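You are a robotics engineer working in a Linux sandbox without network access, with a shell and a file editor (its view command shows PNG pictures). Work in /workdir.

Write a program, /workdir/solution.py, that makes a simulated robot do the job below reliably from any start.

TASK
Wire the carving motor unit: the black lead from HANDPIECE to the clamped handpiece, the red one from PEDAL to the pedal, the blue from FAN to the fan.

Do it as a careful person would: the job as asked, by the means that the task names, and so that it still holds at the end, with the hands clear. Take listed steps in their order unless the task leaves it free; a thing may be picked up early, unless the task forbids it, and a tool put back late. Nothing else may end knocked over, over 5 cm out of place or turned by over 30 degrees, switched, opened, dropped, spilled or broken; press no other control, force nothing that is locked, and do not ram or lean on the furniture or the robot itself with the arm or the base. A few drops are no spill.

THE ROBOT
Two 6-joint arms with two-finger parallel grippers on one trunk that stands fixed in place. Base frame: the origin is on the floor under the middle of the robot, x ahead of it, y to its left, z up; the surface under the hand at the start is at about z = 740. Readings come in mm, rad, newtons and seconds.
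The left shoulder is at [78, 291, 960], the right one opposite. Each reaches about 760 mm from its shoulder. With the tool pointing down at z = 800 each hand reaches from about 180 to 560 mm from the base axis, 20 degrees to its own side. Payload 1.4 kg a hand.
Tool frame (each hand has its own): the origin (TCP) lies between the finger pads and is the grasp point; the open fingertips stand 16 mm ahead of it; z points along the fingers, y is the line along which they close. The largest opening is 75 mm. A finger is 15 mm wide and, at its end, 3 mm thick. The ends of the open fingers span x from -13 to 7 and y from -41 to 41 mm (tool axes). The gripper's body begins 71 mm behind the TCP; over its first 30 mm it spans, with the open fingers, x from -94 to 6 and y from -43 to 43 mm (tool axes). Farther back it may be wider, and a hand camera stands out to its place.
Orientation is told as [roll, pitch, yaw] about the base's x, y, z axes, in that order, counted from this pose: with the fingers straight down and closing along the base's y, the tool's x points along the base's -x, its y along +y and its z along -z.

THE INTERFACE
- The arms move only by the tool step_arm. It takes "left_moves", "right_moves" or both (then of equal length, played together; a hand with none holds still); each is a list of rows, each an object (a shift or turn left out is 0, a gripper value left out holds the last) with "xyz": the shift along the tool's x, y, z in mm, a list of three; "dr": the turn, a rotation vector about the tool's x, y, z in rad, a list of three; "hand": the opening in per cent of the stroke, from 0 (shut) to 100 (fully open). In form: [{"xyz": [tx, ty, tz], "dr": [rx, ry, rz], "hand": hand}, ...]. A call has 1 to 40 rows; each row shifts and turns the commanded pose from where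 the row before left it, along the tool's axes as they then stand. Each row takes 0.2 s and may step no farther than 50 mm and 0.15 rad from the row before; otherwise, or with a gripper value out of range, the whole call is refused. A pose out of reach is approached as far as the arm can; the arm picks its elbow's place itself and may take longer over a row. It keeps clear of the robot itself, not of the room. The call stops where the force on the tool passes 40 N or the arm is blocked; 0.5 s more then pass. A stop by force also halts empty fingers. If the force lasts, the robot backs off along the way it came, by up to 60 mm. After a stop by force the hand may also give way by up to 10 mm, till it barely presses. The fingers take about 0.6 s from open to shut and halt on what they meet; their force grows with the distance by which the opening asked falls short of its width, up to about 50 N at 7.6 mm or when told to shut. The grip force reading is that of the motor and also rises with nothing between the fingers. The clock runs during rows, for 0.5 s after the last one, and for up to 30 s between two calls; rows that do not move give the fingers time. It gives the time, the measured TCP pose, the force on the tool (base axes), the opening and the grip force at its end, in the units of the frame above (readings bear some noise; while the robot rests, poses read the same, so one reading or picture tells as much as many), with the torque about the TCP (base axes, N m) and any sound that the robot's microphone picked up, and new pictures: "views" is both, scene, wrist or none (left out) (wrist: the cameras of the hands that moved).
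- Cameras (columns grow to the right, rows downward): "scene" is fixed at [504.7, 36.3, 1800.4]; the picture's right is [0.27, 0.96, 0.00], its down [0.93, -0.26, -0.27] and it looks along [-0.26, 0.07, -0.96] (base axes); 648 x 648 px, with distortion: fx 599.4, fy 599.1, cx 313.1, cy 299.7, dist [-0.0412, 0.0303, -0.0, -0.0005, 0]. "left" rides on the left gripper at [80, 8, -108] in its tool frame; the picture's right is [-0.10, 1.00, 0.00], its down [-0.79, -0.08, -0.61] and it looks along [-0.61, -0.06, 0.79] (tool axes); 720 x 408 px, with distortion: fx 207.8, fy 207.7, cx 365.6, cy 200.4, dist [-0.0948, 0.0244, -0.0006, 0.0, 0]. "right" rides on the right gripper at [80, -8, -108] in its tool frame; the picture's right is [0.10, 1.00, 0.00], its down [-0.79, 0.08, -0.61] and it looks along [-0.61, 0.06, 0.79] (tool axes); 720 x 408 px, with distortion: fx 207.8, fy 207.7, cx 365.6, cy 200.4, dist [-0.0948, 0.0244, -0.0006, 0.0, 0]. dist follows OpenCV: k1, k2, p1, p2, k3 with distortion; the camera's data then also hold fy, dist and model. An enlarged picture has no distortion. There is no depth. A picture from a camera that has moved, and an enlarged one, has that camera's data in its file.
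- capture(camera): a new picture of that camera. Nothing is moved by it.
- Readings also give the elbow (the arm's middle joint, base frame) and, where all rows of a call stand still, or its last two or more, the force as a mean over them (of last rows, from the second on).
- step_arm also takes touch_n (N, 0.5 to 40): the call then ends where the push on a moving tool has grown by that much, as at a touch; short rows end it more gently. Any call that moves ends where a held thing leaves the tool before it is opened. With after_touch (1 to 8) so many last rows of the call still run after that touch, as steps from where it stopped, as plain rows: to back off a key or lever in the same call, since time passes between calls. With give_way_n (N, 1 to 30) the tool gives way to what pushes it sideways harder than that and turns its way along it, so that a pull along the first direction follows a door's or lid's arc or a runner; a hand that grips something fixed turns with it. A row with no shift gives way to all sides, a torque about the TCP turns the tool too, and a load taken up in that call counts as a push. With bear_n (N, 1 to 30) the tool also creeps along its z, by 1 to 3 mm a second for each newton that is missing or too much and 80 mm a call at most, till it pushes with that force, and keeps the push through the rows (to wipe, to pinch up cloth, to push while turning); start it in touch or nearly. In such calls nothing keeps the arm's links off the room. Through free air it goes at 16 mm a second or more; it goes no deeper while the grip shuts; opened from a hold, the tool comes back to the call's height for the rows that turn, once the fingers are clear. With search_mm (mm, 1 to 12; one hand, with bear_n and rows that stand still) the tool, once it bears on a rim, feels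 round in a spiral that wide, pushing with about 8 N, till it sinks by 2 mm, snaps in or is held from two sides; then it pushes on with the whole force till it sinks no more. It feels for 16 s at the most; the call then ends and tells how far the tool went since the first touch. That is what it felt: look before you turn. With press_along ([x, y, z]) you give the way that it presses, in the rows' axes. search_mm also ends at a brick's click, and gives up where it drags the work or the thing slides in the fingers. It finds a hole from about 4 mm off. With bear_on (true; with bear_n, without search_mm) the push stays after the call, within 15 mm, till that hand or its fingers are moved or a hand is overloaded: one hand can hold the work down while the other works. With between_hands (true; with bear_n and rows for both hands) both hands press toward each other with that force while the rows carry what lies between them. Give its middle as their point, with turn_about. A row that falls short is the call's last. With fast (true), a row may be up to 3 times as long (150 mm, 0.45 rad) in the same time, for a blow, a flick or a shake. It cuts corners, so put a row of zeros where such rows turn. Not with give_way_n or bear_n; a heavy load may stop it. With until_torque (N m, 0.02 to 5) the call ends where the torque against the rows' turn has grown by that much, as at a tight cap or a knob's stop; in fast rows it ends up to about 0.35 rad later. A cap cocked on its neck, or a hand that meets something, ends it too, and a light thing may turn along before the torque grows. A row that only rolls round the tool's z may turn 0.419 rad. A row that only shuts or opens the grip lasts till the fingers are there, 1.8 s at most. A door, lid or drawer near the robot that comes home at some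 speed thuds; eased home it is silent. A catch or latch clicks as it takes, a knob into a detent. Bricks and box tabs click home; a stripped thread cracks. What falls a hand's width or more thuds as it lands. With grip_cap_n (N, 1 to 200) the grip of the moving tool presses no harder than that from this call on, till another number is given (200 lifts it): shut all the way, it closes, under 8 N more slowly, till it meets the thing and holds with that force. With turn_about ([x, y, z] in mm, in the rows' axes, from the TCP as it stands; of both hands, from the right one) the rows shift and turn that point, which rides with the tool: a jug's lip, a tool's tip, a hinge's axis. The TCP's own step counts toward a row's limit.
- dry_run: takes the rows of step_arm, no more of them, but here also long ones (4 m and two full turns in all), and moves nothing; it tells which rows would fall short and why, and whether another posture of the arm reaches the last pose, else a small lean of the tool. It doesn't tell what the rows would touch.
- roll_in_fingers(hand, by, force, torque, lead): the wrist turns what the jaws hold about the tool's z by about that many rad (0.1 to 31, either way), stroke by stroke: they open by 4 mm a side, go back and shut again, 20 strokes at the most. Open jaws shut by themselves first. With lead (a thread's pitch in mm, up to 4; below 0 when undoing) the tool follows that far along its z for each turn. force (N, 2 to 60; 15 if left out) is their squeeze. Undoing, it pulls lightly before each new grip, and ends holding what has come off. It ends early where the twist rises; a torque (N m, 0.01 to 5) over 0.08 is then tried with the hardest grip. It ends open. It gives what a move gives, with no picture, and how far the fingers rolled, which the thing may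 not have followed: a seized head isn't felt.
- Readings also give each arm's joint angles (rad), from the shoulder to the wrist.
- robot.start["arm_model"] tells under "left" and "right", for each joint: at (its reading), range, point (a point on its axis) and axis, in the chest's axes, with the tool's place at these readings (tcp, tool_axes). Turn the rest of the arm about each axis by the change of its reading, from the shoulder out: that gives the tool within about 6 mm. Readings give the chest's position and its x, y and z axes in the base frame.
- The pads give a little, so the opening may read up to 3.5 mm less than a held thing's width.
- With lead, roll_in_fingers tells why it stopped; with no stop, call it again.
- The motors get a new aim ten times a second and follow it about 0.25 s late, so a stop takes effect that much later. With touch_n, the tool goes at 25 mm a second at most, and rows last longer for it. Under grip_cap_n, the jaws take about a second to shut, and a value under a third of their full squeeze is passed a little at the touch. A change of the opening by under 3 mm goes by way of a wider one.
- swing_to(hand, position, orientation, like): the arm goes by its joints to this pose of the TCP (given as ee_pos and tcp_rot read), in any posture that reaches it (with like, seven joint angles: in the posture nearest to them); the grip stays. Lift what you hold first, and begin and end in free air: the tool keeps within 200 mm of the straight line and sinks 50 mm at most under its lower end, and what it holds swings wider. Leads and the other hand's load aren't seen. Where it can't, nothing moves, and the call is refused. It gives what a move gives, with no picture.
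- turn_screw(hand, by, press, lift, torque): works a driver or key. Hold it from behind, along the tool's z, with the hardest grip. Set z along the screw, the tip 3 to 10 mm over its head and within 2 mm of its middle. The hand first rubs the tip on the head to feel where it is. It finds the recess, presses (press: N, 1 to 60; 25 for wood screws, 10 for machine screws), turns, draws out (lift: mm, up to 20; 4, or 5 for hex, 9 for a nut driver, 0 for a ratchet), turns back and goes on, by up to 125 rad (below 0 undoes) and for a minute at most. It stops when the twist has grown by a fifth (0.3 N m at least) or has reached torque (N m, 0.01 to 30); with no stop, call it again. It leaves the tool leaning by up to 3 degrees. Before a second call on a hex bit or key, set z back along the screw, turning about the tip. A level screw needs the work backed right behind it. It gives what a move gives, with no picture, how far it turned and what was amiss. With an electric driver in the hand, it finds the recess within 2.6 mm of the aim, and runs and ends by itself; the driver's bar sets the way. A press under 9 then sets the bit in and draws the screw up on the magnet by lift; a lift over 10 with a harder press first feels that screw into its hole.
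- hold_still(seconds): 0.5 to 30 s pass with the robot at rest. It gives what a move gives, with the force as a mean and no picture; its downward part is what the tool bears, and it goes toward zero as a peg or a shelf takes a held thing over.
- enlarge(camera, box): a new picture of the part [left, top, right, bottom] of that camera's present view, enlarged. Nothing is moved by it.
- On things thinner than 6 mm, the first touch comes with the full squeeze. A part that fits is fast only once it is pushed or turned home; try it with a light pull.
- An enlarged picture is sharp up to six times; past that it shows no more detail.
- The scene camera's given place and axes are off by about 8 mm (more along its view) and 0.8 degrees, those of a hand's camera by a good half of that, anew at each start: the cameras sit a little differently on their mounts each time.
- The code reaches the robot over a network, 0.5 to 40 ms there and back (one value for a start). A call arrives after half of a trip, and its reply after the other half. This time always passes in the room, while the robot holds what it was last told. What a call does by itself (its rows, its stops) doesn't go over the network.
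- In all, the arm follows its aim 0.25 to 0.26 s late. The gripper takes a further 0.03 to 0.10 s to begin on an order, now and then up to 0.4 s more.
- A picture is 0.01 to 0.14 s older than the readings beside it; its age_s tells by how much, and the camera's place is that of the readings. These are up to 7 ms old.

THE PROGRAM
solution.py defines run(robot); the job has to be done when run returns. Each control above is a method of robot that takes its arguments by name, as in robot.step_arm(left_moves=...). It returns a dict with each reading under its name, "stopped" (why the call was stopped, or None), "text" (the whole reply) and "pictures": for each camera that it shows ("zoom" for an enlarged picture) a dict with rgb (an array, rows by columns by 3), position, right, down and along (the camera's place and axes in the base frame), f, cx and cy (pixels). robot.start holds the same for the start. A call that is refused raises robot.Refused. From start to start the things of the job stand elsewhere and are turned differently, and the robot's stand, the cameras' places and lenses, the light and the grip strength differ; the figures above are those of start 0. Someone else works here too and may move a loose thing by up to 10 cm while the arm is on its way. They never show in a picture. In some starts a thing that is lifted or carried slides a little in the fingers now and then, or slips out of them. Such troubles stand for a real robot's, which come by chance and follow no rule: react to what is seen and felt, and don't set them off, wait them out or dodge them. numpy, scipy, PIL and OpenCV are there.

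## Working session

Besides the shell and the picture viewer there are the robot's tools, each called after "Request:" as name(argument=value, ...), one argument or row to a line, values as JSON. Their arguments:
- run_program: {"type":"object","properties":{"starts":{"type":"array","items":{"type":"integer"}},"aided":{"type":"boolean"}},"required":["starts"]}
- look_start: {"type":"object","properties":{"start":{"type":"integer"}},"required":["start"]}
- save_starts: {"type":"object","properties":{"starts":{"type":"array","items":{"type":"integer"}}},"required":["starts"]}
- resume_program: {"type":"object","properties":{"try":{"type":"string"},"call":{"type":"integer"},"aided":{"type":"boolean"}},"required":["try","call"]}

Start 0 reads:
time: 0.0
left_ee_pos: [294.8, 154.5, 1002.7]
left_tcp_rot: [-0.011, 0.002, -0.012]
left_contact_force: [-0.4, 0.3, -0.5]
left_ft_torque: [0.0, 0.0, 0.0]
left_finger_gap: 75.0
left_grasp_force: 0.1
left_joint angles: [0.478, 0.162, 0.0, 1.56, 1.415, 1.56, 0.466]
left_elbow: [116.0, 271.2, 1221.1]
right_ee_pos: [261.7, -82.4, 1002.9]
right_tcp_rot: [-0.007, -0.007, 0.011]
right_contact_force: [-1.0, 0.5, -0.1]
right_ft_torque: [0.0, -0.02, 0.0]
right_finger_gap: 75.0
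right_grasp_force: 0.1
right_joint angles: [0.731, 0.218, 0.0, 1.491, 1.433, 1.581, 0.721]
right_elbow: [117.1, -248.1, 1217.9]
chest position: [-0.0, 0.1, 960.2]
chest axes: [[1.0, 0.0, 0.0], [0.0, 1.0, 0.0], [0.0, 0.0, 1.0]]
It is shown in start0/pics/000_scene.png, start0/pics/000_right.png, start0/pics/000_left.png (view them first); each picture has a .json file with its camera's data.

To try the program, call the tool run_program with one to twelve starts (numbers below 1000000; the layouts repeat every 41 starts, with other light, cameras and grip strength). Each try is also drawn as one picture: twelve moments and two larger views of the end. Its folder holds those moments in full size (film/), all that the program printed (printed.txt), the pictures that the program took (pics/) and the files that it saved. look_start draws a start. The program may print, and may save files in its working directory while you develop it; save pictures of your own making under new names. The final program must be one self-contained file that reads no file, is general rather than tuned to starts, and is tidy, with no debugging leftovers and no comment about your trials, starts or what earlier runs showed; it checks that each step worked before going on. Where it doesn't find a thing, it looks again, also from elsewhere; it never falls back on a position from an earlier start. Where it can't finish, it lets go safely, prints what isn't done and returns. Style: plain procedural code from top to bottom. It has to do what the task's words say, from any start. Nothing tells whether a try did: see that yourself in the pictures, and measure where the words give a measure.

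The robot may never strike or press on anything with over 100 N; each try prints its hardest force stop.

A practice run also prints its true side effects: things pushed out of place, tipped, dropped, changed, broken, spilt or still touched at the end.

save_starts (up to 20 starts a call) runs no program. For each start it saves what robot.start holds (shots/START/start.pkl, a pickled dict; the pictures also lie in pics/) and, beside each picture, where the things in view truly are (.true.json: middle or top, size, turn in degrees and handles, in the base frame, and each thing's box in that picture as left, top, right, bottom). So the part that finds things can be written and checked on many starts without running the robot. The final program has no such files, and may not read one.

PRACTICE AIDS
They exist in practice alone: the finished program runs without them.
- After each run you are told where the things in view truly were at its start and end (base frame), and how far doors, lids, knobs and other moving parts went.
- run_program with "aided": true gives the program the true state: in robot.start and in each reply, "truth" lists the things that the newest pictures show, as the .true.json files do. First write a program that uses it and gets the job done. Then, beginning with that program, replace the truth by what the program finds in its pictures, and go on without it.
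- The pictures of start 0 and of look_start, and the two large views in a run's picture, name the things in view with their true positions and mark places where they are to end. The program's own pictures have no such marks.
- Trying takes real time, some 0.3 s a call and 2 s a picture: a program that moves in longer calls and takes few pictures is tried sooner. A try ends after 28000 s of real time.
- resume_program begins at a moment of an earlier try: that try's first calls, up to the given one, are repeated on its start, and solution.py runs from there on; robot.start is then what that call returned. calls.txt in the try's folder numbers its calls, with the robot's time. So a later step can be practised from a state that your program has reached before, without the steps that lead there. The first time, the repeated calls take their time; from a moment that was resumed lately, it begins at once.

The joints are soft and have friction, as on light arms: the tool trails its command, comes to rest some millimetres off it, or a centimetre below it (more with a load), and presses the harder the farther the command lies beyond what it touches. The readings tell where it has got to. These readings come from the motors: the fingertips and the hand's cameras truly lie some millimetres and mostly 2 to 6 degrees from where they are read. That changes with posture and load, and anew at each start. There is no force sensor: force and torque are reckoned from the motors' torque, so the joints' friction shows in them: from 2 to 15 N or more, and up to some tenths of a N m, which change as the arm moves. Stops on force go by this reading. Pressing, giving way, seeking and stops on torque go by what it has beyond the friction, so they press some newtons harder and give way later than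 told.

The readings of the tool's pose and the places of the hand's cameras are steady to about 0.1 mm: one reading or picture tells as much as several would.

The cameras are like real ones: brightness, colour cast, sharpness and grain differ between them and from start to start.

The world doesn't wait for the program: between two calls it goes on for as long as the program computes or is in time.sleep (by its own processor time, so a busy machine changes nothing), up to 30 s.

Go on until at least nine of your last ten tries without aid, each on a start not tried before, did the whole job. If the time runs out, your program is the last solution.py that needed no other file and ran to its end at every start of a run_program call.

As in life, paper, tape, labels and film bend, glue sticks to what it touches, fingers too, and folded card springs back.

```bash
cd /workdir; ls -laR . | head -50; cat start0/pics/*.json; nproc; free -g; python3 -c "import cv2, scipy, numpy; print(cv2.__version__, scipy.__version__, numpy.__version__)"
```

```text
.:
total 16
drwxr-xr-x  4 agent agent 4096 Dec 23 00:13 .
drwxr-xr-x 22 root  root  4096 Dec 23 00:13 ..
drwxr-xr-x  2 agent agent 4096 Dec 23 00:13 pics
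drwxr-xr-x  3 agent agent 4096 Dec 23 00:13 start0

./pics:
total 8
drwxr-xr-x 2 agent agent 4096 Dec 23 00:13 .
drwxr-xr-x 4 agent agent 4096 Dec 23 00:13 ..

./start0:
total 12
drwxr-xr-x 3 agent agent 4096 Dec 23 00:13 .
drwxr-xr-x 4 agent agent 4096 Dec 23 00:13 ..
drwxr-xr-x 2 agent agent 4096 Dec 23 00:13 pics

./start0/pics:
total 1292
drwxr-xr-x 2 agent agent   4096 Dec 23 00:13 .
drwxr-xr-x 3 agent agent   4096 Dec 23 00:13 ..
-rw-r--r-- 1 agent agent    272 Jan  1  1970 000_left.json
-rw-r--r-- 1 agent agent 363428 Jan  1  1970 000_left.png
-rw-r--r-- 1 agent agent    272 Jan  1  1970 000_right.json
-rw-r--r-- 1 agent agent 435269 Jan  1  1970 000_right.png
-rw-r--r-- 1 agent agent    270 Jan  1  1970 000_scene.json
-rw-r--r-- 1 agent agent 495703 Jan  1  1970 000_scene.png
{"position": [215.0, 164.0, 1111.3], "right": [0.1088, 0.994, -0.0109], "down": [0.7865, -0.0794, 0.6125], "along": [0.608, -0.0752, -0.7904], "f": 207.8, "cx": 365.6, "cy": 200.4, "fy": 207.7, "dist": [-0.0948, 0.0244, -0.0006, 0.0, 0], "model": "radial", "age_s": 0.037}{"position": [181.3, -90.4, 1108.7], "right": [-0.1076, 0.9942, -0.0084], "down": [0.781, 0.0897, 0.6181], "along": [0.6152, 0.0598, -0.7861], "f": 207.8, "cx": 365.6, "cy": 200.4, "fy": 207.7, "dist": [-0.0948, 0.0244, -0.0006, 0.0, 0], "model": "radial", "age_s": 0.029}{"position": [504.7, 36.3, 1800.4], "right": [0.2652, 0.9642, 0.0], "down": [0.9279, -0.2552, -0.2716], "along": [-0.2619, 0.072, -0.9624], "f": 599.4, "cx": 313.1, "cy": 299.7, "fy": 599.1, "dist": [-0.0412, 0.0303, -0.0, -0.0005, 0], "model": "radial", "age_s": 0.028}2
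               total        used        free      shared  buff/cache   available
Mem:               3           0           3           0           0           3
Swap:              0           0           0
4.12.0 1.16.1 2.3.5
```

View /workdir/start0/pics/000_scene.png

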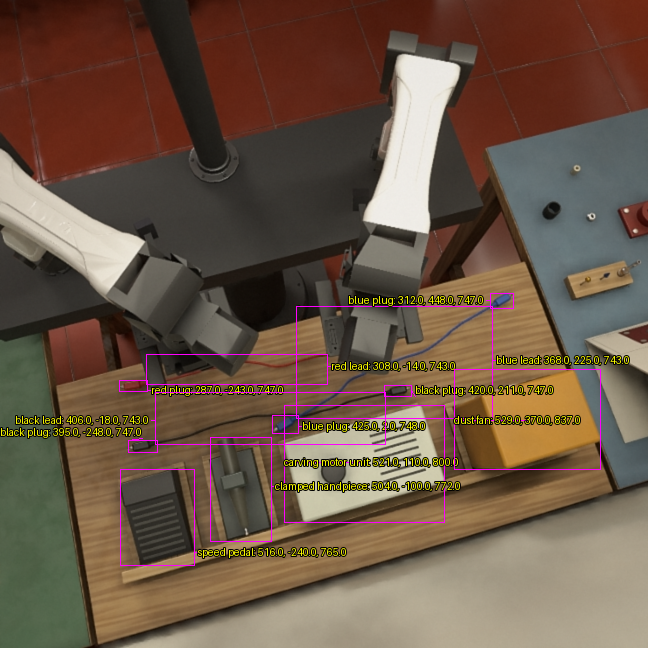

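View /workdir/start0/pics/000_right.png

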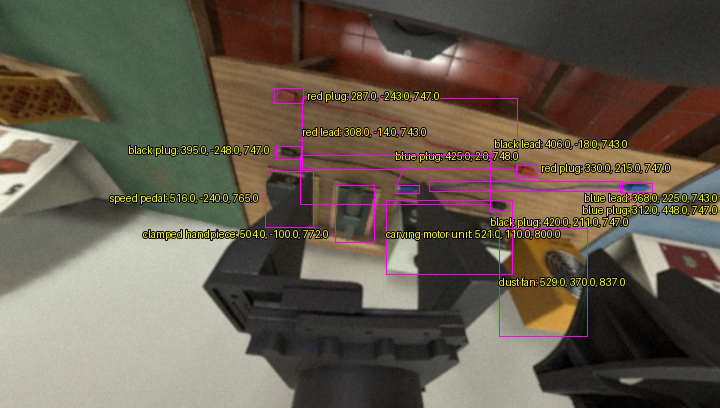

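View /workdir/start0/pics/000_left.png

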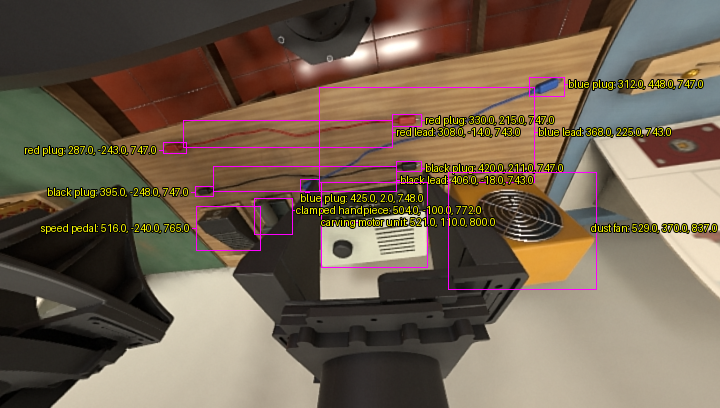

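Request:
save_starts(
  starts=[0,1,2,3,4,5,6,7,8,9,10,11,12,13,14,15,16,17,18,19],
)

```text
shots/0: start.pkl, pics/000_scene.true.json, pics/000_right.true.json, pics/000_left.true.json
shots/1: start.pkl, pics/000_scene.true.json, pics/000_right.true.json, pics/000_left.true.json
shots/2: start.pkl, pics/000_scene.true.json, pics/000_right.true.json, pics/000_left.true.json
shots/3: start.pkl, pics/000_scene.true.json, pics/000_right.true.json, pics/000_left.true.json
shots/4: start.pkl, pics/000_scene.true.json, pics/000_right.true.json, pics/000_left.true.json
shots/5: start.pkl, pics/000_scene.true.json, pics/000_right.true.json, pics/000_left.true.json
shots/6: start.pkl, pics/000_scene.true.json, pics/000_right.true.json, pics/000_left.true.json
shots/7: start.pkl, pics/000_scene.true.json, pics/000_right.true.json, pics/000_left.true.json
shots/8: start.pkl, pics/000_scene.true.json, pics/000_right.true.json, pics/000_left.true.json
shots/9: start.pkl, pics/000_scene.true.json, pics/000_right.true.json, pics/000_left.true.json
shots/10: start.pkl, pics/000_scene.true.json, pics/000_right.true.json, pics/000_left.true.json
shots/11: start.pkl, pics/000_scene.true.json, pics/000_right.true.json, pics/000_left.true.json
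shots/12: start.pkl, pics/000_scene.true.json, pics/000_right.true.json, pics/000_left.true.json
shots/13: start.pkl, pics/000_scene.true.json, pics/000_right.true.json, pics/000_left.true.json
shots/14: start.pkl, pics/000_scene.true.json, pics/000_right.true.json, pics/000_left.true.json
shots/15: start.pkl, pics/000_scene.true.json, pics/000_right.true.json, pics/000_left.true.json
shots/16: start.pkl, pics/000_scene.true.json, pics/000_right.true.json, pics/000_left.true.json
shots/17: start.pkl, pics/000_scene.true.json, pics/000_right.true.json, pics/000_left.true.json
shots/18: start.pkl, pics/000_scene.true.json, pics/000_right.true.json, pics/000_left.true.json
shots/19: start.pkl, pics/000_scene.true.json, pics/000_right.true.json, pics/000_left.true.json
```

```bash
cd /workdir; ls shots/0/pics; cat shots/0/pics/000_scene.true.json; echo; cat shots/0/pics/000_left.true.json; echo; python3 -c "
import pickle
s=pickle.load(open('shots/0/start.pkl','rb'))
for k,v in s.items():
    if k=='pictures':
        for c,p in v.items(): print(c,{a:(b if a!='rgb' else b.shape) for a,b in p.items()})
    else: print(k,repr(v))
"
```

```text
000_left.json
000_left.png
000_left.true.json
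000_right.json
000_right.png
000_right.true.json
000_scene.json
000_scene.png
000_scene.true.json
{"time_s": 0.0, "things": [{"name": "red lead", "centre": [308.0, -14.0, 743.0], "corners": [[289.0, -220.0, 747.0], [289.0, -220.0, 747.0], [327.0, 192.0, 747.0], [327.0, 192.0, 747.0]], "top_z": 747.0, "box": [146, 354, 327, 384]}, {"name": "red plug", "centre": [330.0, 215.0, 747.0], "size": [15.0, 15.0, 50.0], "yaw": -1.0, "tilt": 90, "foot_top_z": [740.0, 755.0]}, {"name": "red plug", "centre": [287.0, -243.0, 747.0], "size": [15.0, 15.0, 50.0], "yaw": 16.0, "tilt": 90, "foot_top_z": [740.0, 755.0], "box": [119, 380, 147, 391]}, {"name": "blue lead", "centre": [368.0, 225.0, 743.0], "corners": [[317.0, 426.0, 747.0], [419.0, 24.0, 748.0], [419.0, 24.0, 748.0], [317.0, 426.0, 747.0]], "top_z": 748.0, "box": [296, 306, 492, 418]}, {"name": "blue plug", "centre": [312.0, 448.0, 747.0], "size": [15.0, 15.0, 50.0], "yaw": 104.0, "tilt": 90, "foot_top_z": [740.0, 755.0], "box": [490, 293, 513, 308]}, {"name": "blue plug", "centre": [425.0, 2.0, 748.0], "size": [15.0, 15.0, 50.0], "yaw": -75.0, "tilt": 90, "foot_top_z": [740.0, 755.0], "box": [272, 415, 298, 433]}, {"name": "black lead", "centre": [406.0, -18.0, 743.0], "corners": [[396.0, -225.0, 747.0], [396.0, -225.0, 747.0], [419.0, 189.0, 747.0], [419.0, 189.0, 747.0]], "top_z": 747.0, "box": [155, 392, 385, 444]}, {"name": "black plug", "centre": [420.0, 211.0, 747.0], "size": [15.0, 15.0, 50.0], "yaw": 97.0, "tilt": 90, "foot_top_z": [740.0, 755.0], "box": [384, 385, 411, 396]}, {"name": "black plug", "centre": [395.0, -248.0, 747.0], "size": [15.0, 15.0, 50.0], "yaw": 79.0, "tilt": 90, "foot_top_z": [740.0, 755.0], "box": [128, 440, 157, 452]}, {"name": "carving motor unit", "centre": [521.0, 110.0, 800.0], "size": [230.0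, 125.0, 120.0], "yaw": -90.0, "tilt": 0, "foot_top_z": [740.0, 860.0], "box": [284, 405, 444, 522]}, {"name": "clamped handpiece", "centre": [504.0, -100.0, 772.0], "size": [75.0, 159.0, 65.0], "yaw": -90.0, "tilt": 0, "foot_top_z": [740.0, 805.0], "box": [210, 437, 271, 541]}, {"name": "dust fan", "centre": [529.0, 370.0, 837.0], "size": [150.0, 110.0, 194.0], "yaw": -90.0, "tilt": 0, "foot_top_z": [740.0, 934.0], "box": [454, 369, 600, 469]}, {"name": "speed pedal", "centre": [516.0, -240.0, 765.0], "size": [90.0, 135.0, 50.0], "yaw": -90.0, "tilt": 0, "foot_top_z": [740.0, 790.0], "box": [120, 469, 194, 565]}]}
{"time_s": 0.0, "things": [{"name": "red lead", "centre": [308.0, -14.0, 743.0], "corners": [[289.0, -220.0, 747.0], [289.0, -220.0, 747.0], [327.0, 192.0, 747.0], [327.0, 192.0, 747.0]], "top_z": 747.0, "box": [183, 120, 392, 147]}, {"name": "red plug", "centre": [330.0, 215.0, 747.0], "size": [15.0, 15.0, 50.0], "yaw": -1.0, "tilt": 90, "foot_top_z": [740.0, 755.0], "box": [392, 114, 421, 126]}, {"name": "red plug", "centre": [287.0, -243.0, 747.0], "size": [15.0, 15.0, 50.0], "yaw": 16.0, "tilt": 90, "foot_top_z": [740.0, 755.0], "box": [163, 142, 186, 153]}, {"name": "blue lead", "centre": [368.0, 225.0, 743.0], "corners": [[317.0, 426.0, 747.0], [419.0, 24.0, 748.0], [419.0, 24.0, 748.0], [317.0, 426.0, 747.0]], "top_z": 748.0, "box": [319, 87, 534, 182]}, {"name": "blue plug", "centre": [312.0, 448.0, 747.0], "size": [15.0, 15.0, 50.0], "yaw": 104.0, "tilt": 90, "foot_top_z": [740.0, 755.0], "box": [529, 77, 564, 96]}, {"name": "blue plug", "centre": [425.0, 2.0, 748.0], "size": [15.0, 15.0, 50.0], "yaw": -75.0, "tilt": 90, "foot_top_z": [740.0, 755.0], "box": [300, 179, 319, 191]}, {"name": "black lead", "centre": [406.0, -18.0, 743.0], "corners": [[396.0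, -225.0, 747.0], [396.0, -225.0, 747.0], [419.0, 189.0, 747.0], [419.0, 189.0, 747.0]], "top_z": 747.0, "box": [213, 166, 396, 191]}, {"name": "black plug", "centre": [420.0, 211.0, 747.0], "size": [15.0, 15.0, 50.0], "yaw": 97.0, "tilt": 90, "foot_top_z": [740.0, 755.0], "box": [396, 161, 421, 171]}, {"name": "black plug", "centre": [395.0, -248.0, 747.0], "size": [15.0, 15.0, 50.0], "yaw": 79.0, "tilt": 90, "foot_top_z": [740.0, 755.0], "box": [195, 186, 213, 196]}, {"name": "carving motor unit", "centre": [521.0, 110.0, 800.0], "size": [230.0, 125.0, 120.0], "yaw": -90.0, "tilt": 0, "foot_top_z": [740.0, 860.0], "box": [321, 182, 427, 267]}, {"name": "clamped handpiece", "centre": [504.0, -100.0, 772.0], "size": [75.0, 159.0, 65.0], "yaw": -90.0, "tilt": 0, "foot_top_z": [740.0, 805.0], "box": [254, 198, 292, 234]}, {"name": "dust fan", "centre": [529.0, 370.0, 837.0], "size": [150.0, 110.0, 194.0], "yaw": -90.0, "tilt": 0, "foot_top_z": [740.0, 934.0], "box": [448, 172, 596, 289]}, {"name": "speed pedal", "centre": [516.0, -240.0, 765.0], "size": [90.0, 135.0, 50.0], "yaw": -90.0, "tilt": 0, "foot_top_z": [740.0, 790.0], "box": [196, 206, 260, 250]}]}
stopped None
text 'time: 0.0\nleft_ee_pos: [294.8, 154.5, 1002.7]\nleft_tcp_rot: [-0.011, 0.002, -0.012]\nleft_contact_force: [-0.4, 0.3, -0.5]\nleft_ft_torque: [0.0, 0.0, 0.0]\nleft_finger_gap: 75.0\nleft_grasp_force: 0.1\nleft_joint angles: [0.478, 0.162, 0.0, 1.56, 1.415, 1.56, 0.466]\nleft_elbow: [116.0, 271.2, 1221.1]\nright_ee_pos: [261.7, -82.4, 1002.9]\nright_tcp_rot: [-0.007, -0.007, 0.011]\nright_contact_force: [-1.0, 0.5, -0.1]\nright_ft_torque: [0.0, -0.02, 0.0]\nright_finger_gap: 75.0\nright_grasp_force: 0.1\nright_joint angles: [0.731, 0.218, 0.0, 1.491, 1.433, 1.581, 0.721]\nright_elbow: [117.1, -248.1,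 1217.9]\nchest position: [-0.0, 0.1, 960.2]\nchest axes: [[1.0, 0.0, 0.0], [0.0, 1.0, 0.0], [0.0, 0.0, 1.0]]'
time 0.0
left_ee_pos [294.8, 154.5, 1002.7]
left_tcp_rot [-0.011, 0.002, -0.012]
left_contact_force [-0.4, 0.3, -0.5]
left_ft_torque [0.0, 0.0, 0.0]
left_finger_gap 75.0
left_grasp_force 0.1
left_joint angles [0.478, 0.162, 0.0, 1.56, 1.415, 1.56, 0.466]
left_elbow [116.0, 271.2, 1221.1]
right_ee_pos [261.7, -82.4, 1002.9]
right_tcp_rot [-0.007, -0.007, 0.011]
right_contact_force [-1.0, 0.5, -0.1]
right_ft_torque [0.0, -0.02, 0.0]
right_finger_gap 75.0
right_grasp_force 0.1
right_joint angles [0.731, 0.218, 0.0, 1.491, 1.433, 1.581, 0.721]
right_elbow [117.1, -248.1, 1217.9]
chest position [-0.0, 0.1, 960.2]
chest axes [[1.0, 0.0, 0.0], [0.0, 1.0, 0.0], [0.0, 0.0, 1.0]]
scene {'position': array([ 504.7,   36.3, 1800.4]), 'right': array([0.2652, 0.9642, 0.    ]), 'down': array([ 0.9279, -0.2552, -0.2716]), 'along': array([-0.2619,  0.072 , -0.9624]), 'f': 599.4, 'cx': 313.1, 'cy': 299.7, 'fy': 599.1, 'dist': array([-0.0412,  0.0303, -0.    , -0.0005,  0.    ]), 'model': 'radial', 'age_s': 0.028, 'rgb': (648, 648, 3)}
right {'position': array([ 181.3,  -90.4, 1108.7]), 'right': array([-0.1076,  0.9942, -0.0084]), 'down': array([0.781 , 0.0897, 0.6181]), 'along': array([ 0.6152,  0.0598, -0.7861]), 'f': 207.8, 'cx': 365.6, 'cy': 200.4, 'fy': 207.7, 'dist': array([-0.0948,  0.0244, -0.0006,  0.    ,  0.    ]), 'model': 'radial', 'age_s': 0.029, 'rgb': (408, 720, 3)}
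left {'position': array([ 215. ,  164. , 1111.3]), 'right': array([ 0.1088,  0.994 , -0.0109]), 'down': array([ 0.7865, -0.0794,  0.6125]), 'along': array([ 0.608 , -0.0752, -0.7904]), 'f': 207.8, 'cx': 365.6, 'cy': 200.4, 'fy': 207.7, 'dist': array([-0.0948,  0.0244, -0.0006,  0.    ,  0.    ]), 'model': 'radial', 'age_s': 0.037, 'rgb': (408, 720, 3)}
arm_model {'left': {'at': [0.47735, 0.16249, 0.0, 1.5598, 1.41599, 1.56067, 0.46583], 'range': [[-2.58309, 3.01942], [-1.53589, 2.05949], [0.0, 0.0], [0.03491, 3.05433], [-1.53589, 1.53589], [0.03491, 3.10669], [-2.05949, 2.05949]], 'point': [[60.0, 300.0, -40.9], [77.8, 290.8, 0.0], [77.8, 290.8, 0.0], [115.7, 271.2, 260.5], [338.9, 155.7, 282.8], [374.2, 137.5, 209.0], [339.0, 155.3, 173.5]], 'axis': [[0.0, 0.0, -1.0], [0.4595, 0.8882, 0.0], [0.0, 0.0, 0.0], [0.4595, 0.8882, 0.0], [0.4595, 0.8882, 0.0], [0.8882, -0.4595, 0.0032], [0.0018, 0.0105, 0.9999]], 'slides': [False, False, False, False, False, False, False], 'tcp': [294.8, 154.4, 42.6], 'tool_axes': [[-0.9999, 0.0116, 0.0017], [0.0116, 0.9999, -0.0105], [-0.0018, -0.0105, -0.9999]]}, 'right': {'at': [0.73077, 0.21852, 0.0, 1.49051, 1.43204, 1.58092, 0.721], 'range': [[-2.58309, 3.01942], [-1.53589, 2.05949], [0.0, 0.0], [0.03491, 3.05433], [-1.53589, 1.53589], [0.03491, 3.10669], [-2.05949, 2.05949]], 'point': [[60.0, -300.0, -40.9], [74.9, -286.6, 0.0], [74.9, -286.6, 0.0], [117.5, -248.4, 257.7], [304.3, -81.0, 283.4], [333.8, -54.6, 209.4], [304.6, -81.2, 174.1]], 'axis': [[0.0, 0.0, 1.0], [-0.6675, 0.7446, 0.0], [0.0, 0.0, 0.0], [-0.6675, 0.7446, 0.0], [-0.6675, 0.7446, 0.0], [-0.7446, -0.6675, -0.0006], [0.0073, -0.0072, -0.9999]], 'slides': [False, False, False, False, False, False, False], 'tcp': [261.6, -82.6, 42.8], 'tool_axes': [[-0.9999, -0.0098, -0.0072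], [-0.0097, 0.9999, -0.0073], [0.0073, -0.0072, -0.9999]]}}
```

```bash
cd /workdir; mkdir -p tmp; python3 -c "
from PIL import Image
for b in range(0,18,6):
    im=Image.new('RGB',(648*3,648*2))
    for i in range(6):
        im.paste(Image.open(f'shots/{b+i}/pics/000_scene.png'),((i%3)*648,(i//3)*648))
    im.save(f'tmp/m{b}.png')
"
```

```text
(no output)
```

View /workdir/tmp/m0.png

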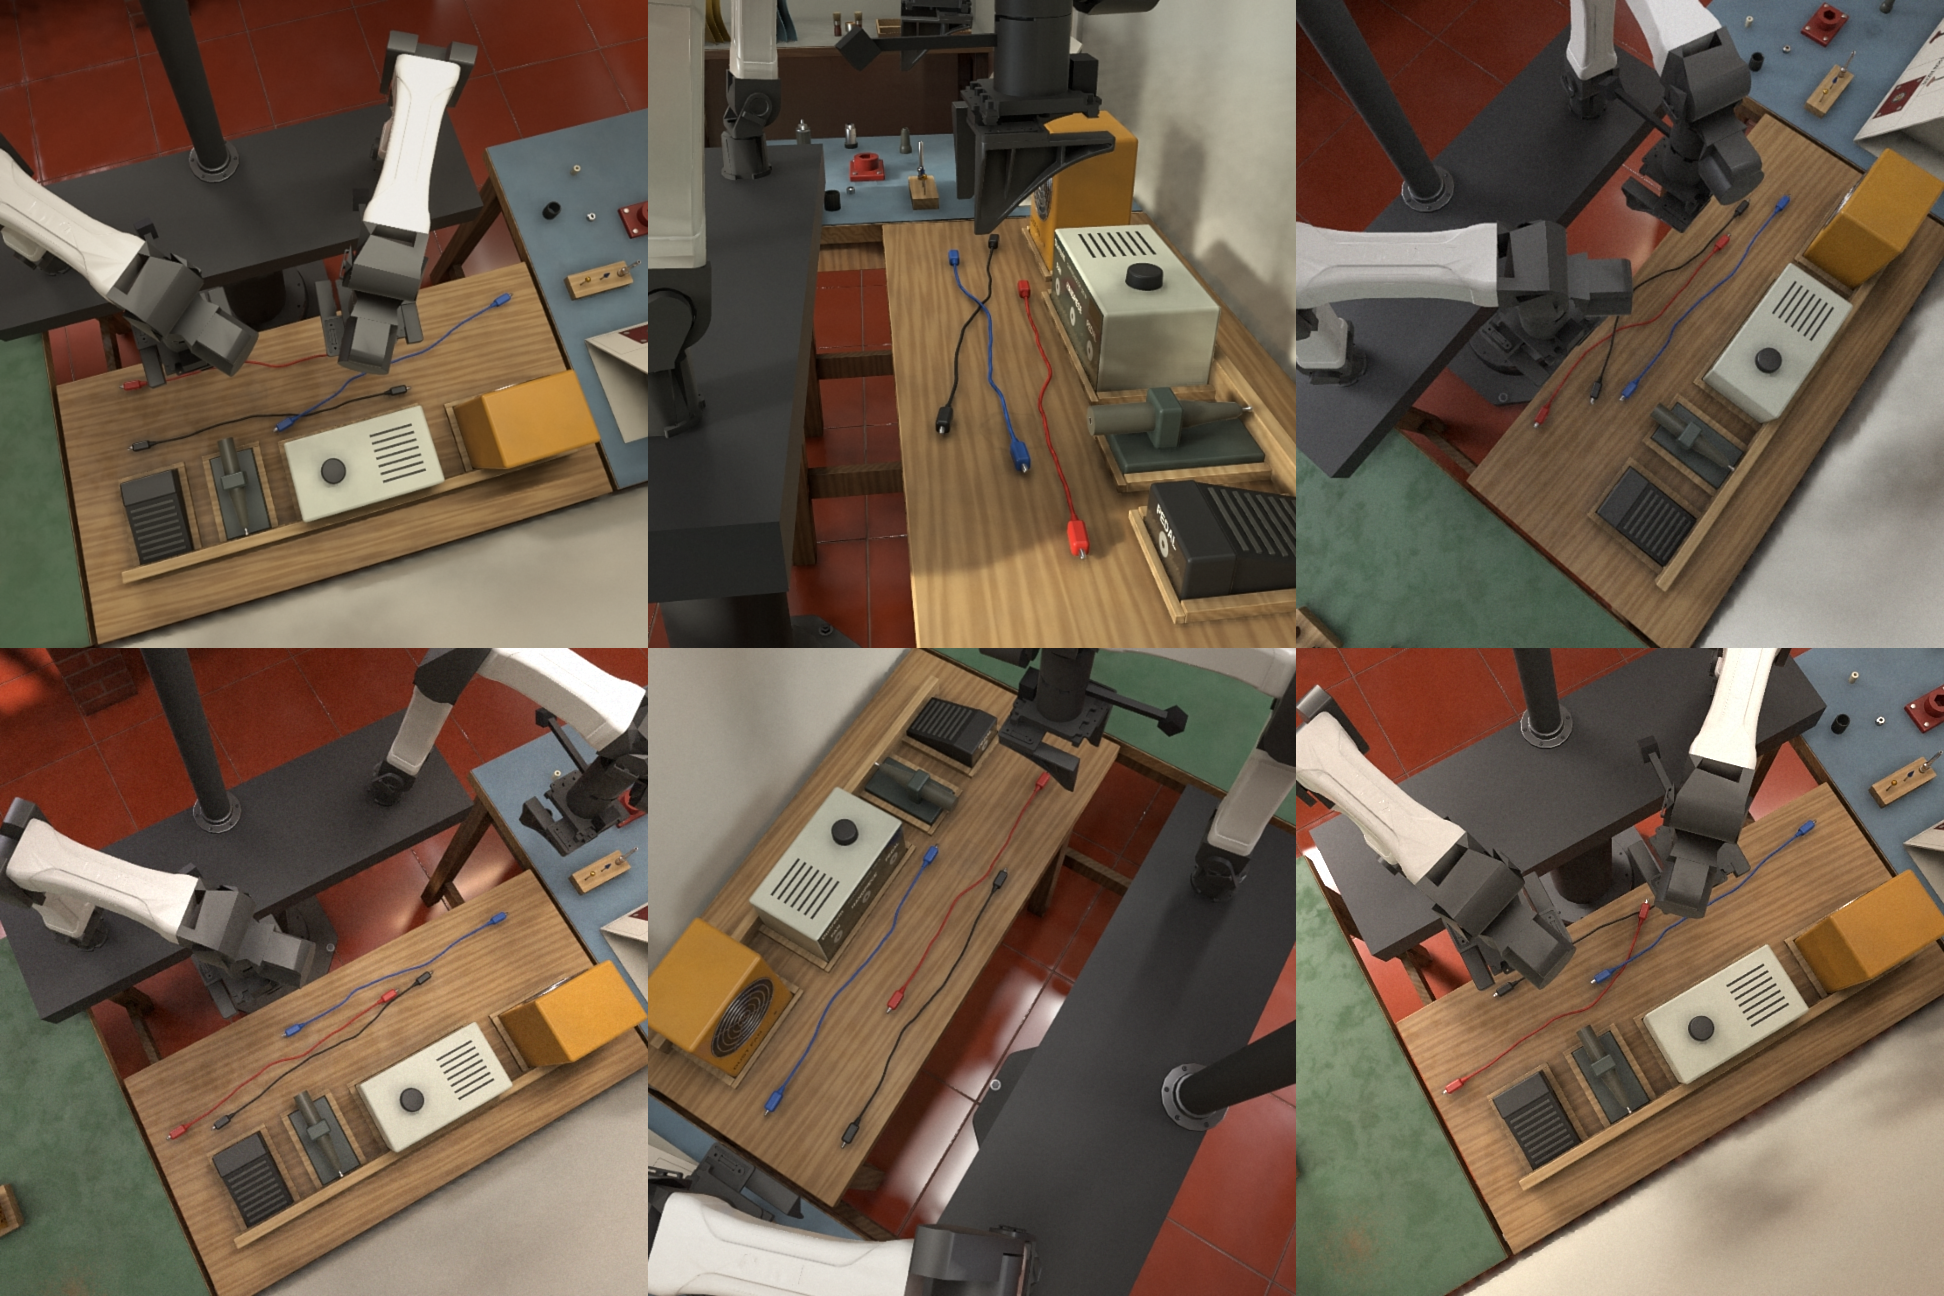

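View /workdir/tmp/m6.png

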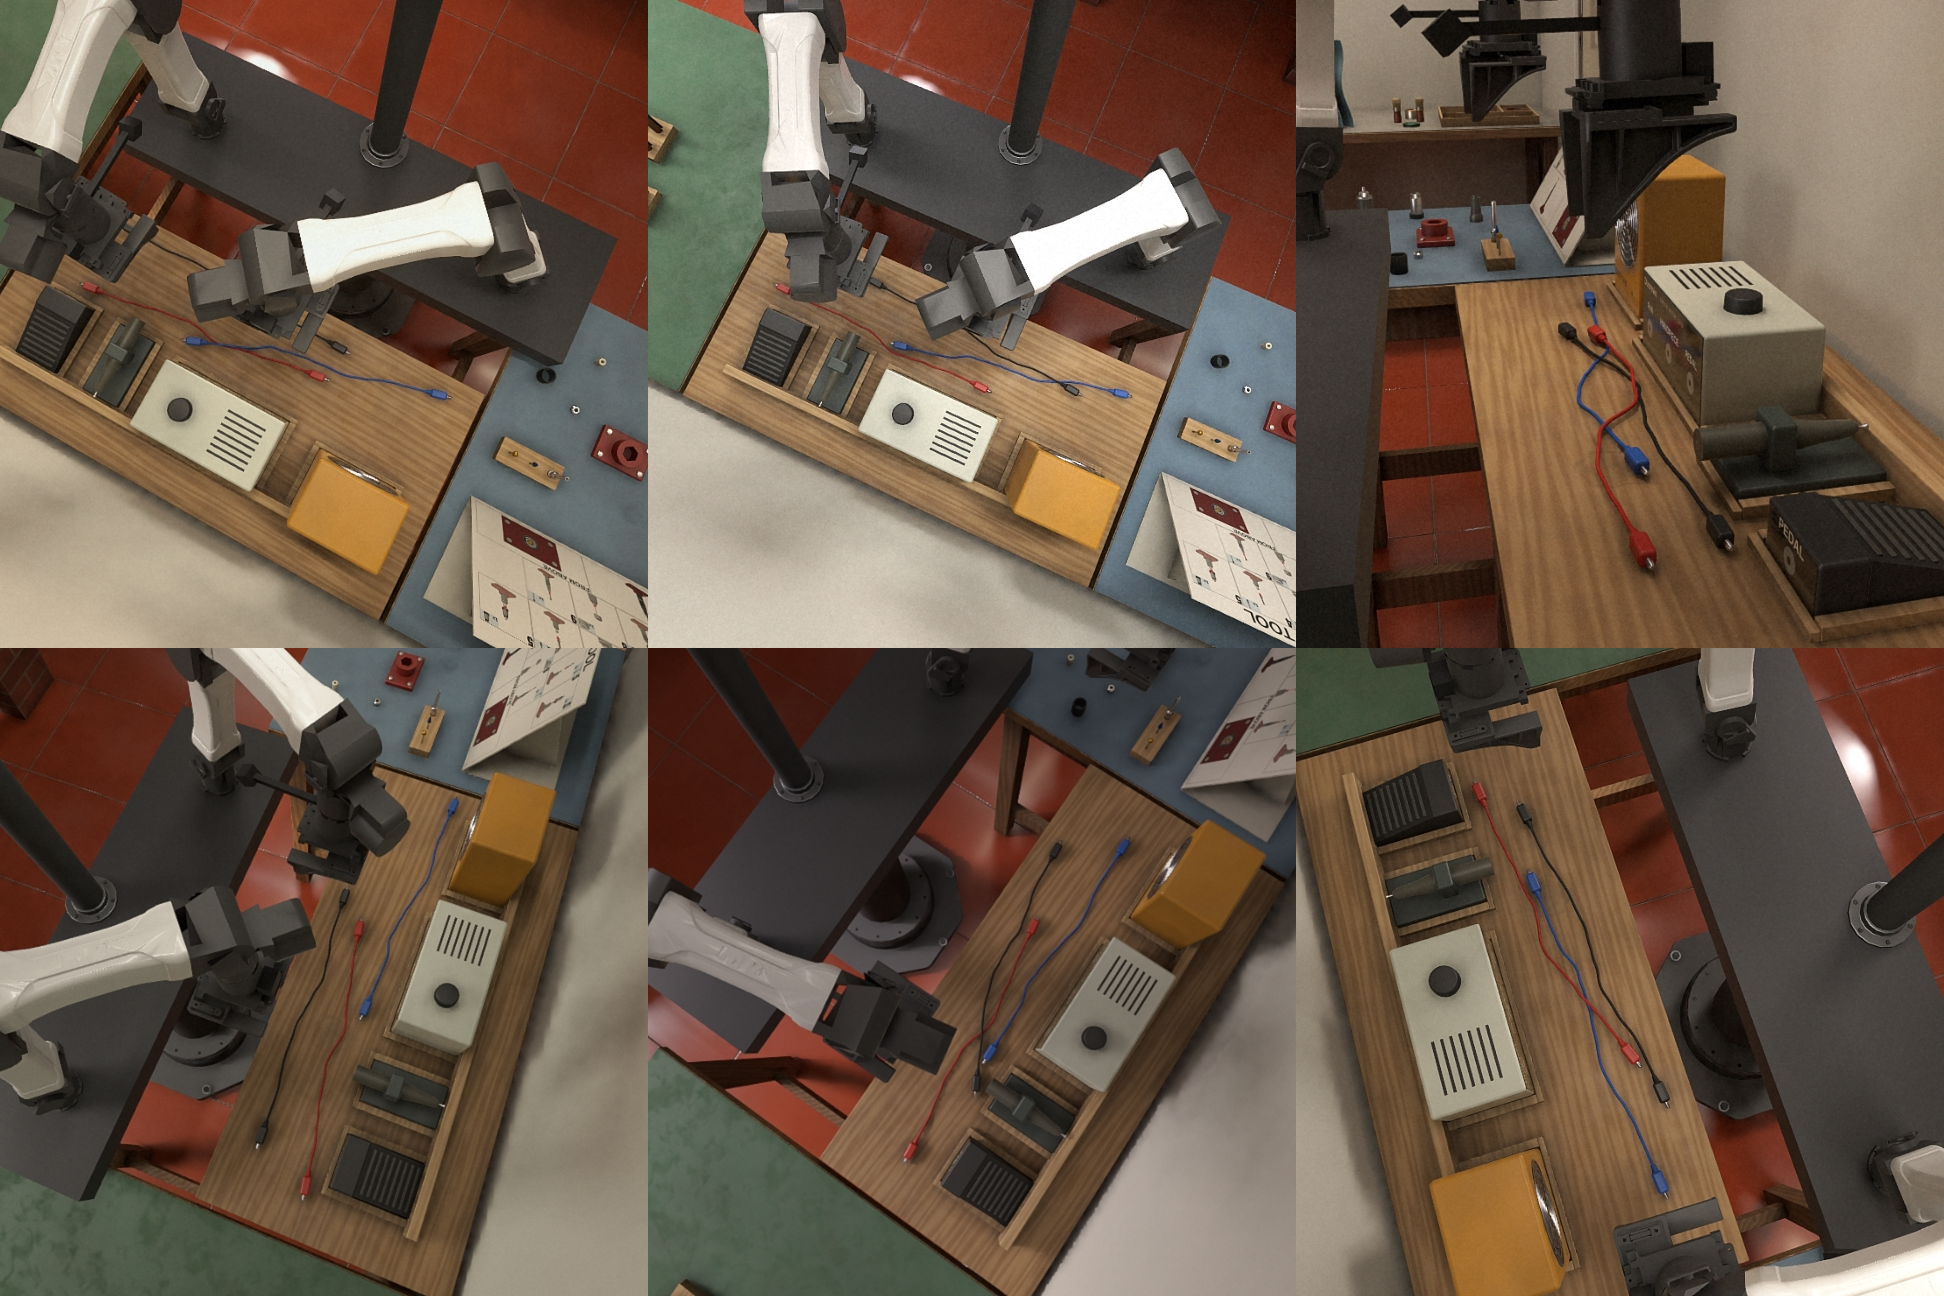

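```bash
cd /workdir; python3 -c "
import json,pickle
for s in range(20):
    st=pickle.load(open(f'shots/{s}/start.pkl','rb'))
    T={}
    for c in ['scene','left','right']:
        for t in json.load(open(f'shots/{s}/pics/000_{c}.true.json'))['things']:
            T[(t['name'],tuple(t['centre']))]=t
    print(s, st['chest position'], st['pictures']['scene']['position'], st['pictures']['scene']['f'], st['pictures']['left']['f'])
    print('   ', '; '.join(f\"{t['name'].split()[-1]} {[int(x) for x in t['centre']]} {t['yaw']}\" for t in T.values() if 'plug' not in t['name'] and 'lead' not in t['name']))
    print('   ', '; '.join(f\"{t['name'].split()[0]} {[int(x) for x in t['centre']]}\" for t in sorted(T.values(),key=lambda t:t['name']) if 'plug' in t['name']))
"
```

```text
0 [-0.0, 0.1, 960.2] [ 504.7   36.3 1800.4] 599.4 207.8
    unit [521, 110, 800] -90.0; handpiece [504, -100, 772] -90.0; fan [529, 370, 837] -90.0; pedal [516, -240, 765] -90.0
    black [420, 211, 747]; black [395, -248, 747]; blue [312, 448, 747]; blue [425, 2, 748]; red [330, 215, 747]; red [287, -243, 747]
1 [0.1, 0.0, 960.0] [ 229.5 -852.2 1242.9] 815.1 207.8
    burr [325, 445, 770] -90.0; burr [325, 485, 771] -90.0; spindle [325, 525, 789] -90.0; block [325, 485, 750] -90.0; ring [170, 450, 755] -90.0; tip [200, 525, 745] -90.0; handpiece [504, -250, 772] -90.0
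    black [414, 263, 747]; black [296, -180, 747]; blue [348, 211, 747]; blue [361, -246, 747]; red [429, 100, 747]; red [389, -358, 747]
2 [-0.0, 0.2, 960.1] [ 481.  -179.2 1738.3] 582.1 207.8
    unit [571, 160, 800] -90.0; handpiece [554, -50, 772] -90.0; pedal [566, -190, 765] -90.0; fan [579, 420, 837] -90.0
    black [381, 359, 747]; black [377, -81, 747]; blue [437, 415, 747]; blue [422, -45, 747]; red [392, 277, 747]; red [332, -170, 747]
3 [0.0, 0.0, 959.9] [ 480.8  -81.2 1819.3] 575.5 207.8
    burr [375, 595, 770] -90.0; ring [220, 600, 755] -90.0; burr [375, 635, 771] -90.0; block [375, 635, 750] -90.0; spindle [375, 675, 789] -90.0; tip [250, 675, 745] -90.0; coupling [150, 680, 750] -90.0
    black [395, 208, 747]; black [454, -248, 747]; blue [360, 401, 747]; blue [367, -59, 747]; red [394, 132, 747]; red [432, -326, 747]
4 [-0.1, -0.1, 960.2] [ 155.7  260.3 1788.8] 700.0 207.8
    burr [375, 445, 770] -90.0; burr [375, 485, 771] -90.0; ring [220, 450, 755] -90.0; spindle [375, 525, 789] -90.0; block [375, 485, 750] -90.0; tip [250, 525, 745] -90.0; coupling [150, 530, 750] -90.0
    black [334, 272, 747]; black [351, -188, 747]; blue [455, 292, 747]; blue [471, -167, 747]; red [386, 71, 747]; red [382, -388, 747]
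5 [0.1, -0.0, 960.0] [ 500.5 -185.7 1825.3] 621.2 207.8
    unit [521, 10, 800] -90.0; handpiece [504, -200, 772] -90.0; fan [529, 270, 837] -90.0; pedal [516, -340, 765] -90.0
    black [279, 175, 747]; black [295, -284, 747]; blue [310, 332, 747]; blue [360, -126, 748]; red [297, -6, 751]; red [398, -437, 747]
6 [-0.0, -0.0, 959.9] [ 406.9  116.1 1813.2] 571.6 207.8
    handpiece [504, -250, 772] -90.0; unit [521, -40, 800] -90.0; pedal [516, -390, 765] -90.0; fan [529, 220, 837] -90.0
    black [298, 92, 747]; black [283, -367, 747]; blue [290, 292, 747]; blue [413, -150, 748]; red [363, 81, 747]; red [417, -376, 747]
7 [-0.0, -0.1, 960.0] [ 420.1  101.9 1817.6] 520.0 207.8
    handpiece [505, -150, 772] -90.0; unit [521, 60, 800] -90.0; pedal [517, -290, 765] -90.0; fan [529, 320, 837] -90.0
    black [347, 294, 747]; black [310, -164, 747]; blue [313, 388, 747]; blue [408, -61, 747]; red [417, 123, 747]; red [401, -336, 747]
8 [0.0, -0.0, 960.1] [ 206.5 -832.  1139.9] 878.5 207.8
    burr [325, 495, 770] -90.0; burr [325, 535, 771] -90.0; spindle [325, 575, 789] -90.0; block [325, 535, 750] -90.0; ring [170, 500, 755] -90.0; handpiece [504, -200, 772] -90.0; tip [200, 575, 745] -90.0
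    black [378, 181, 748]; black [421, -272, 747]; blue [428, 294, 747]; blue [384, -151, 747]; red [411, 157, 749]; red [356, -282, 747]
9 [0.0, 0.0, 960.0] [ 455.7 -245.1 1784.8] 600.8 207.8
    unit [571, 110, 800] -90.0; handpiece [554, -100, 772] -90.0; fan [579, 370, 837] -90.0; pedal [566, -240, 765] -90.0
    black [344, 210, 747]; black [365, -249, 747]; blue [481, 478, 747]; blue [454, 19, 747]; red [393, 158, 747]; red [463, -296, 747]
10 [0.1, -0.1, 960.0] [ 459.2 -211.6 1837.1] 600.5 207.8
    ring [270, 450, 755] -90.0; burr [425, 445, 770] -90.0; burr [425, 485, 771] -90.0; spindle [425, 525, 789] -90.0; tip [300, 525, 745] -90.0; block [425, 485, 750] -90.0; coupling [200, 530, 750] -90.0
    black [391, 178, 747]; black [507, -262, 748]; blue [493, 256, 747]; blue [498, -204, 747]; red [435, 32, 747]; red [477, -424, 747]
11 [-0.1, -0.0, 960.0] [ 371.3  148.8 1779.8] 731.4 207.8
    burr [325, 445, 770] -90.0; fan [529, 220, 837] -90.0; burr [325, 485, 771] -90.0; pedal [516, -390, 765] -90.0; block [325, 485, 750] -90.0; handpiece [504, -250, 772] -90.0; spindle [325, 525, 789] -90.0
    black [293, 125, 747]; black [359, -330, 747]; blue [332, 238, 747]; blue [376, -219, 747]; red [317, 62, 748]; red [415, -384, 747]
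12 [-0.0, -0.1, 959.9] [ 437.3  -84.4 1895.7] 683.2 207.8
    post [297, -650, 810] 0.0; post [343, -650, 810] 0.0; panel [460, -600, 794] 0.0; panel [460, -630, 794] 0.0; panel [460, -660, 794] 0.0; block [320, -695, 752] -90.0; post [343, -740, 810] 0.0
    black [418, 302, 747]; black [469, -153, 748]; blue [531, 475, 747]; blue [419, 29, 748]; red [509, 192, 747]; red [440, -263, 747]
13 [0.0, 0.0, 960.0] [ 412.9  279.1 2161.9] 878.5 207.8
    unit [521, 110, 800] -90.0; handpiece [504, -100, 772] -90.0; fan [529, 370, 837] -90.0; pedal [516, -240, 765] -90.0
    black [406, 208, 747]; black [374, -248, 747]; blue [382, 444, 747]; blue [364, -15, 747]; red [413, 138, 748]; red [354, -313, 747]
14 [0.0, -0.1, 959.9] [ 550.7  202.4 1837.7] 690.4 207.8
    post [297, -650, 810] 0.0; post [343, -650, 810] 0.0; panel [460, -600, 794] 0.0; panel [460, -630, 794] 0.0; panel [460, -660, 794] 0.0; block [320, -695, 752] -90.0; post [343, -740, 810] 0.0
    black [418, 459, 747]; black [392, 1, 747]; blue [380, 436, 747]; blue [479, -12, 747]; red [434, 307, 747]; red [512, -145, 747]
15 [0.0, -0.0, 959.9] [ 508.8  -27.5 1791.1] 645.9 207.8
    unit [521, 110, 800] -90.0; fan [529, 370, 837] -90.0; handpiece [505, -100, 772] -90.0; pedal [517, -240, 765] -90.0
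    black [422, 263, 747]; black [289, -172, 747]; blue [348, 474, 747]; blue [411, 21, 748]; red [432, 186, 747]; red [348, -265, 747]
16 [-0.0, 0.1, 960.1] [ 139.7   92.4 1840.3] 494.2 207.8
    post [293, -650, 810] 0.0; post [247, -650, 810] 0.0; panel [410, -600, 794] 0.0; panel [410, -630, 794] 0.0; ring [220, 650, 755] -90.0; burr [375, 645, 770] -90.0; panel [410, -660, 794] 0.0
    black [469, 359, 747]; black [429, -96, 747]; blue [398, 442, 747]; blue [473, -9, 748]; red [477, 249, 747]; red [383, -200, 747]
17 [0.2, 0.1, 960.0] [ 346.4  517.8 2105.3] 757.8 207.8
    handpiece [454, -100, 772] -90.0; pedal [466, -240, 765] -90.0; unit [471, 110, 800] -90.0; fan [479, 370, 837] -90.0
    black [279, 195, 748]; black [358, -258, 747]; blue [333, 447, 747]; blue [266, -8, 747]; red [376, 122, 747]; red [271, -325, 747]
18 [-0.1, 0.0, 959.9] [ 480.    74.9 1793.3] 553.8 207.8
    handpiece [554, -100, 772] -90.0; unit [571, 110, 800] -90.0; pedal [566, -240, 765] -90.0; fan [579, 370, 837] -90.0
    black [403, 317, 753]; black [453, -130, 747]; blue [393, 371, 748]; blue [403, -88, 747]; red [385, 132, 747]; red [393, -327, 747]
19 [0.0, -0.1, 960.0] [ 160.8 -746.3 1150.4] 834.8 207.8
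    unit [471, 110, 800] -90.0; handpiece [454, -100, 772] -90.0; pedal [466, -240, 765] -90.0; fan [479, 370, 837] -90.0
    black [290, 224, 747]; black [259, -234, 747]; blue [387, 350, 747]; blue [304, -101, 747]; red [322, 238, 747]; red [372, -219, 747]
```

```bash
cd /workdir; cat > solution.py <<'EOF'
import numpy as np, pickle
from scipy.spatial.transform import Rotation as Rot
R0=np.diag([-1.,1,-1])
def pose(r,h):
    return np.array(r[h+'_ee_pos']), Rot.from_euler('xyz',r[h+'_tcp_rot']).as_matrix()@R0
def ori(pitch,yaw=0,roll=0):
    return Rot.from_euler('xyz',[roll,-pitch,yaw],degrees=True).as_matrix()@R0
def rows(p0,Ra,p1,Rb,step=40,hand=None):
    rv=Rot.from_matrix(Ra.T@Rb).as_rotvec()
    n=int(max(1,np.ceil(np.linalg.norm(p1-p0)/step),np.ceil(np.linalg.norm(rv)/0.14)))
    out=[];R=Ra
    for i in range(n):
        d={'xyz':(R.T@(p1-p0)/n).tolist(),'dr':(rv/n).tolist()}
        if hand is not None:d['hand']=hand
        out.append(d);R=R@Rot.from_rotvec(rv/n).as_matrix()
    return out
def run(robot):
    print([a for a in dir(robot) if not a.startswith('_')])
    r=robot.start
    cmd={h:pose(r,h) for h in('left','right')}
    def go(h,p,R,hand=None,**k):
        p=np.array(p,float)
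        r=robot.step_arm(**{h+'_moves':rows(*cmd[h],p,R,hand=hand)},**k)
        cmd[h]=(p,R)
        q,Q=pose(r,h)
        print(h,p,'err',np.round(q-p,1),np.round(Rot.from_matrix(Q@R.T).as_rotvec(degrees=True),2),r['stopped'],r[h+'_contact_force'],r[h+'_joint angles'],r['time'])
        return r
    z=robot.enlarge(camera='scene',box=[280,60,500,280])
    print(z['text']); print({k:v for k,v in z['pictures']['zoom'].items() if k!='rgb'}, z['pictures']['zoom']['rgb'].shape)
    z=robot.enlarge(camera='scene',box=[390,480,540,590])
    print({k:v for k,v in z['pictures']['zoom'].items() if k!='rgb'}, z['pictures']['zoom']['rgb'].shape)
    r=go('left',[380,220,830],ori(35),views='wrist')
    print(r['text']); print(r.get('truth'))
    r=go('right',[380,-40,830],ori(35),views='both')
    z=robot.enlarge(camera='right',box=[200,60,520,240])
    print({k:v for k,v in z['pictures']['zoom'].items() if k!='rgb'}, z['pictures']['zoom']['rgb'].shape)
    z=robot.enlarge(camera='left',box=[200,60,520,240])
    r=go('right',[380,-320,830],ori(35),views='both')
    z=robot.enlarge(camera='right',box=[200,60,520,240])
    r=go('right',[380,-320,830],ori(35),hand=20,views='both')
    z=robot.enlarge(camera='right',box=[260,140,460,260])
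EOF
```

```text
(no output)
```

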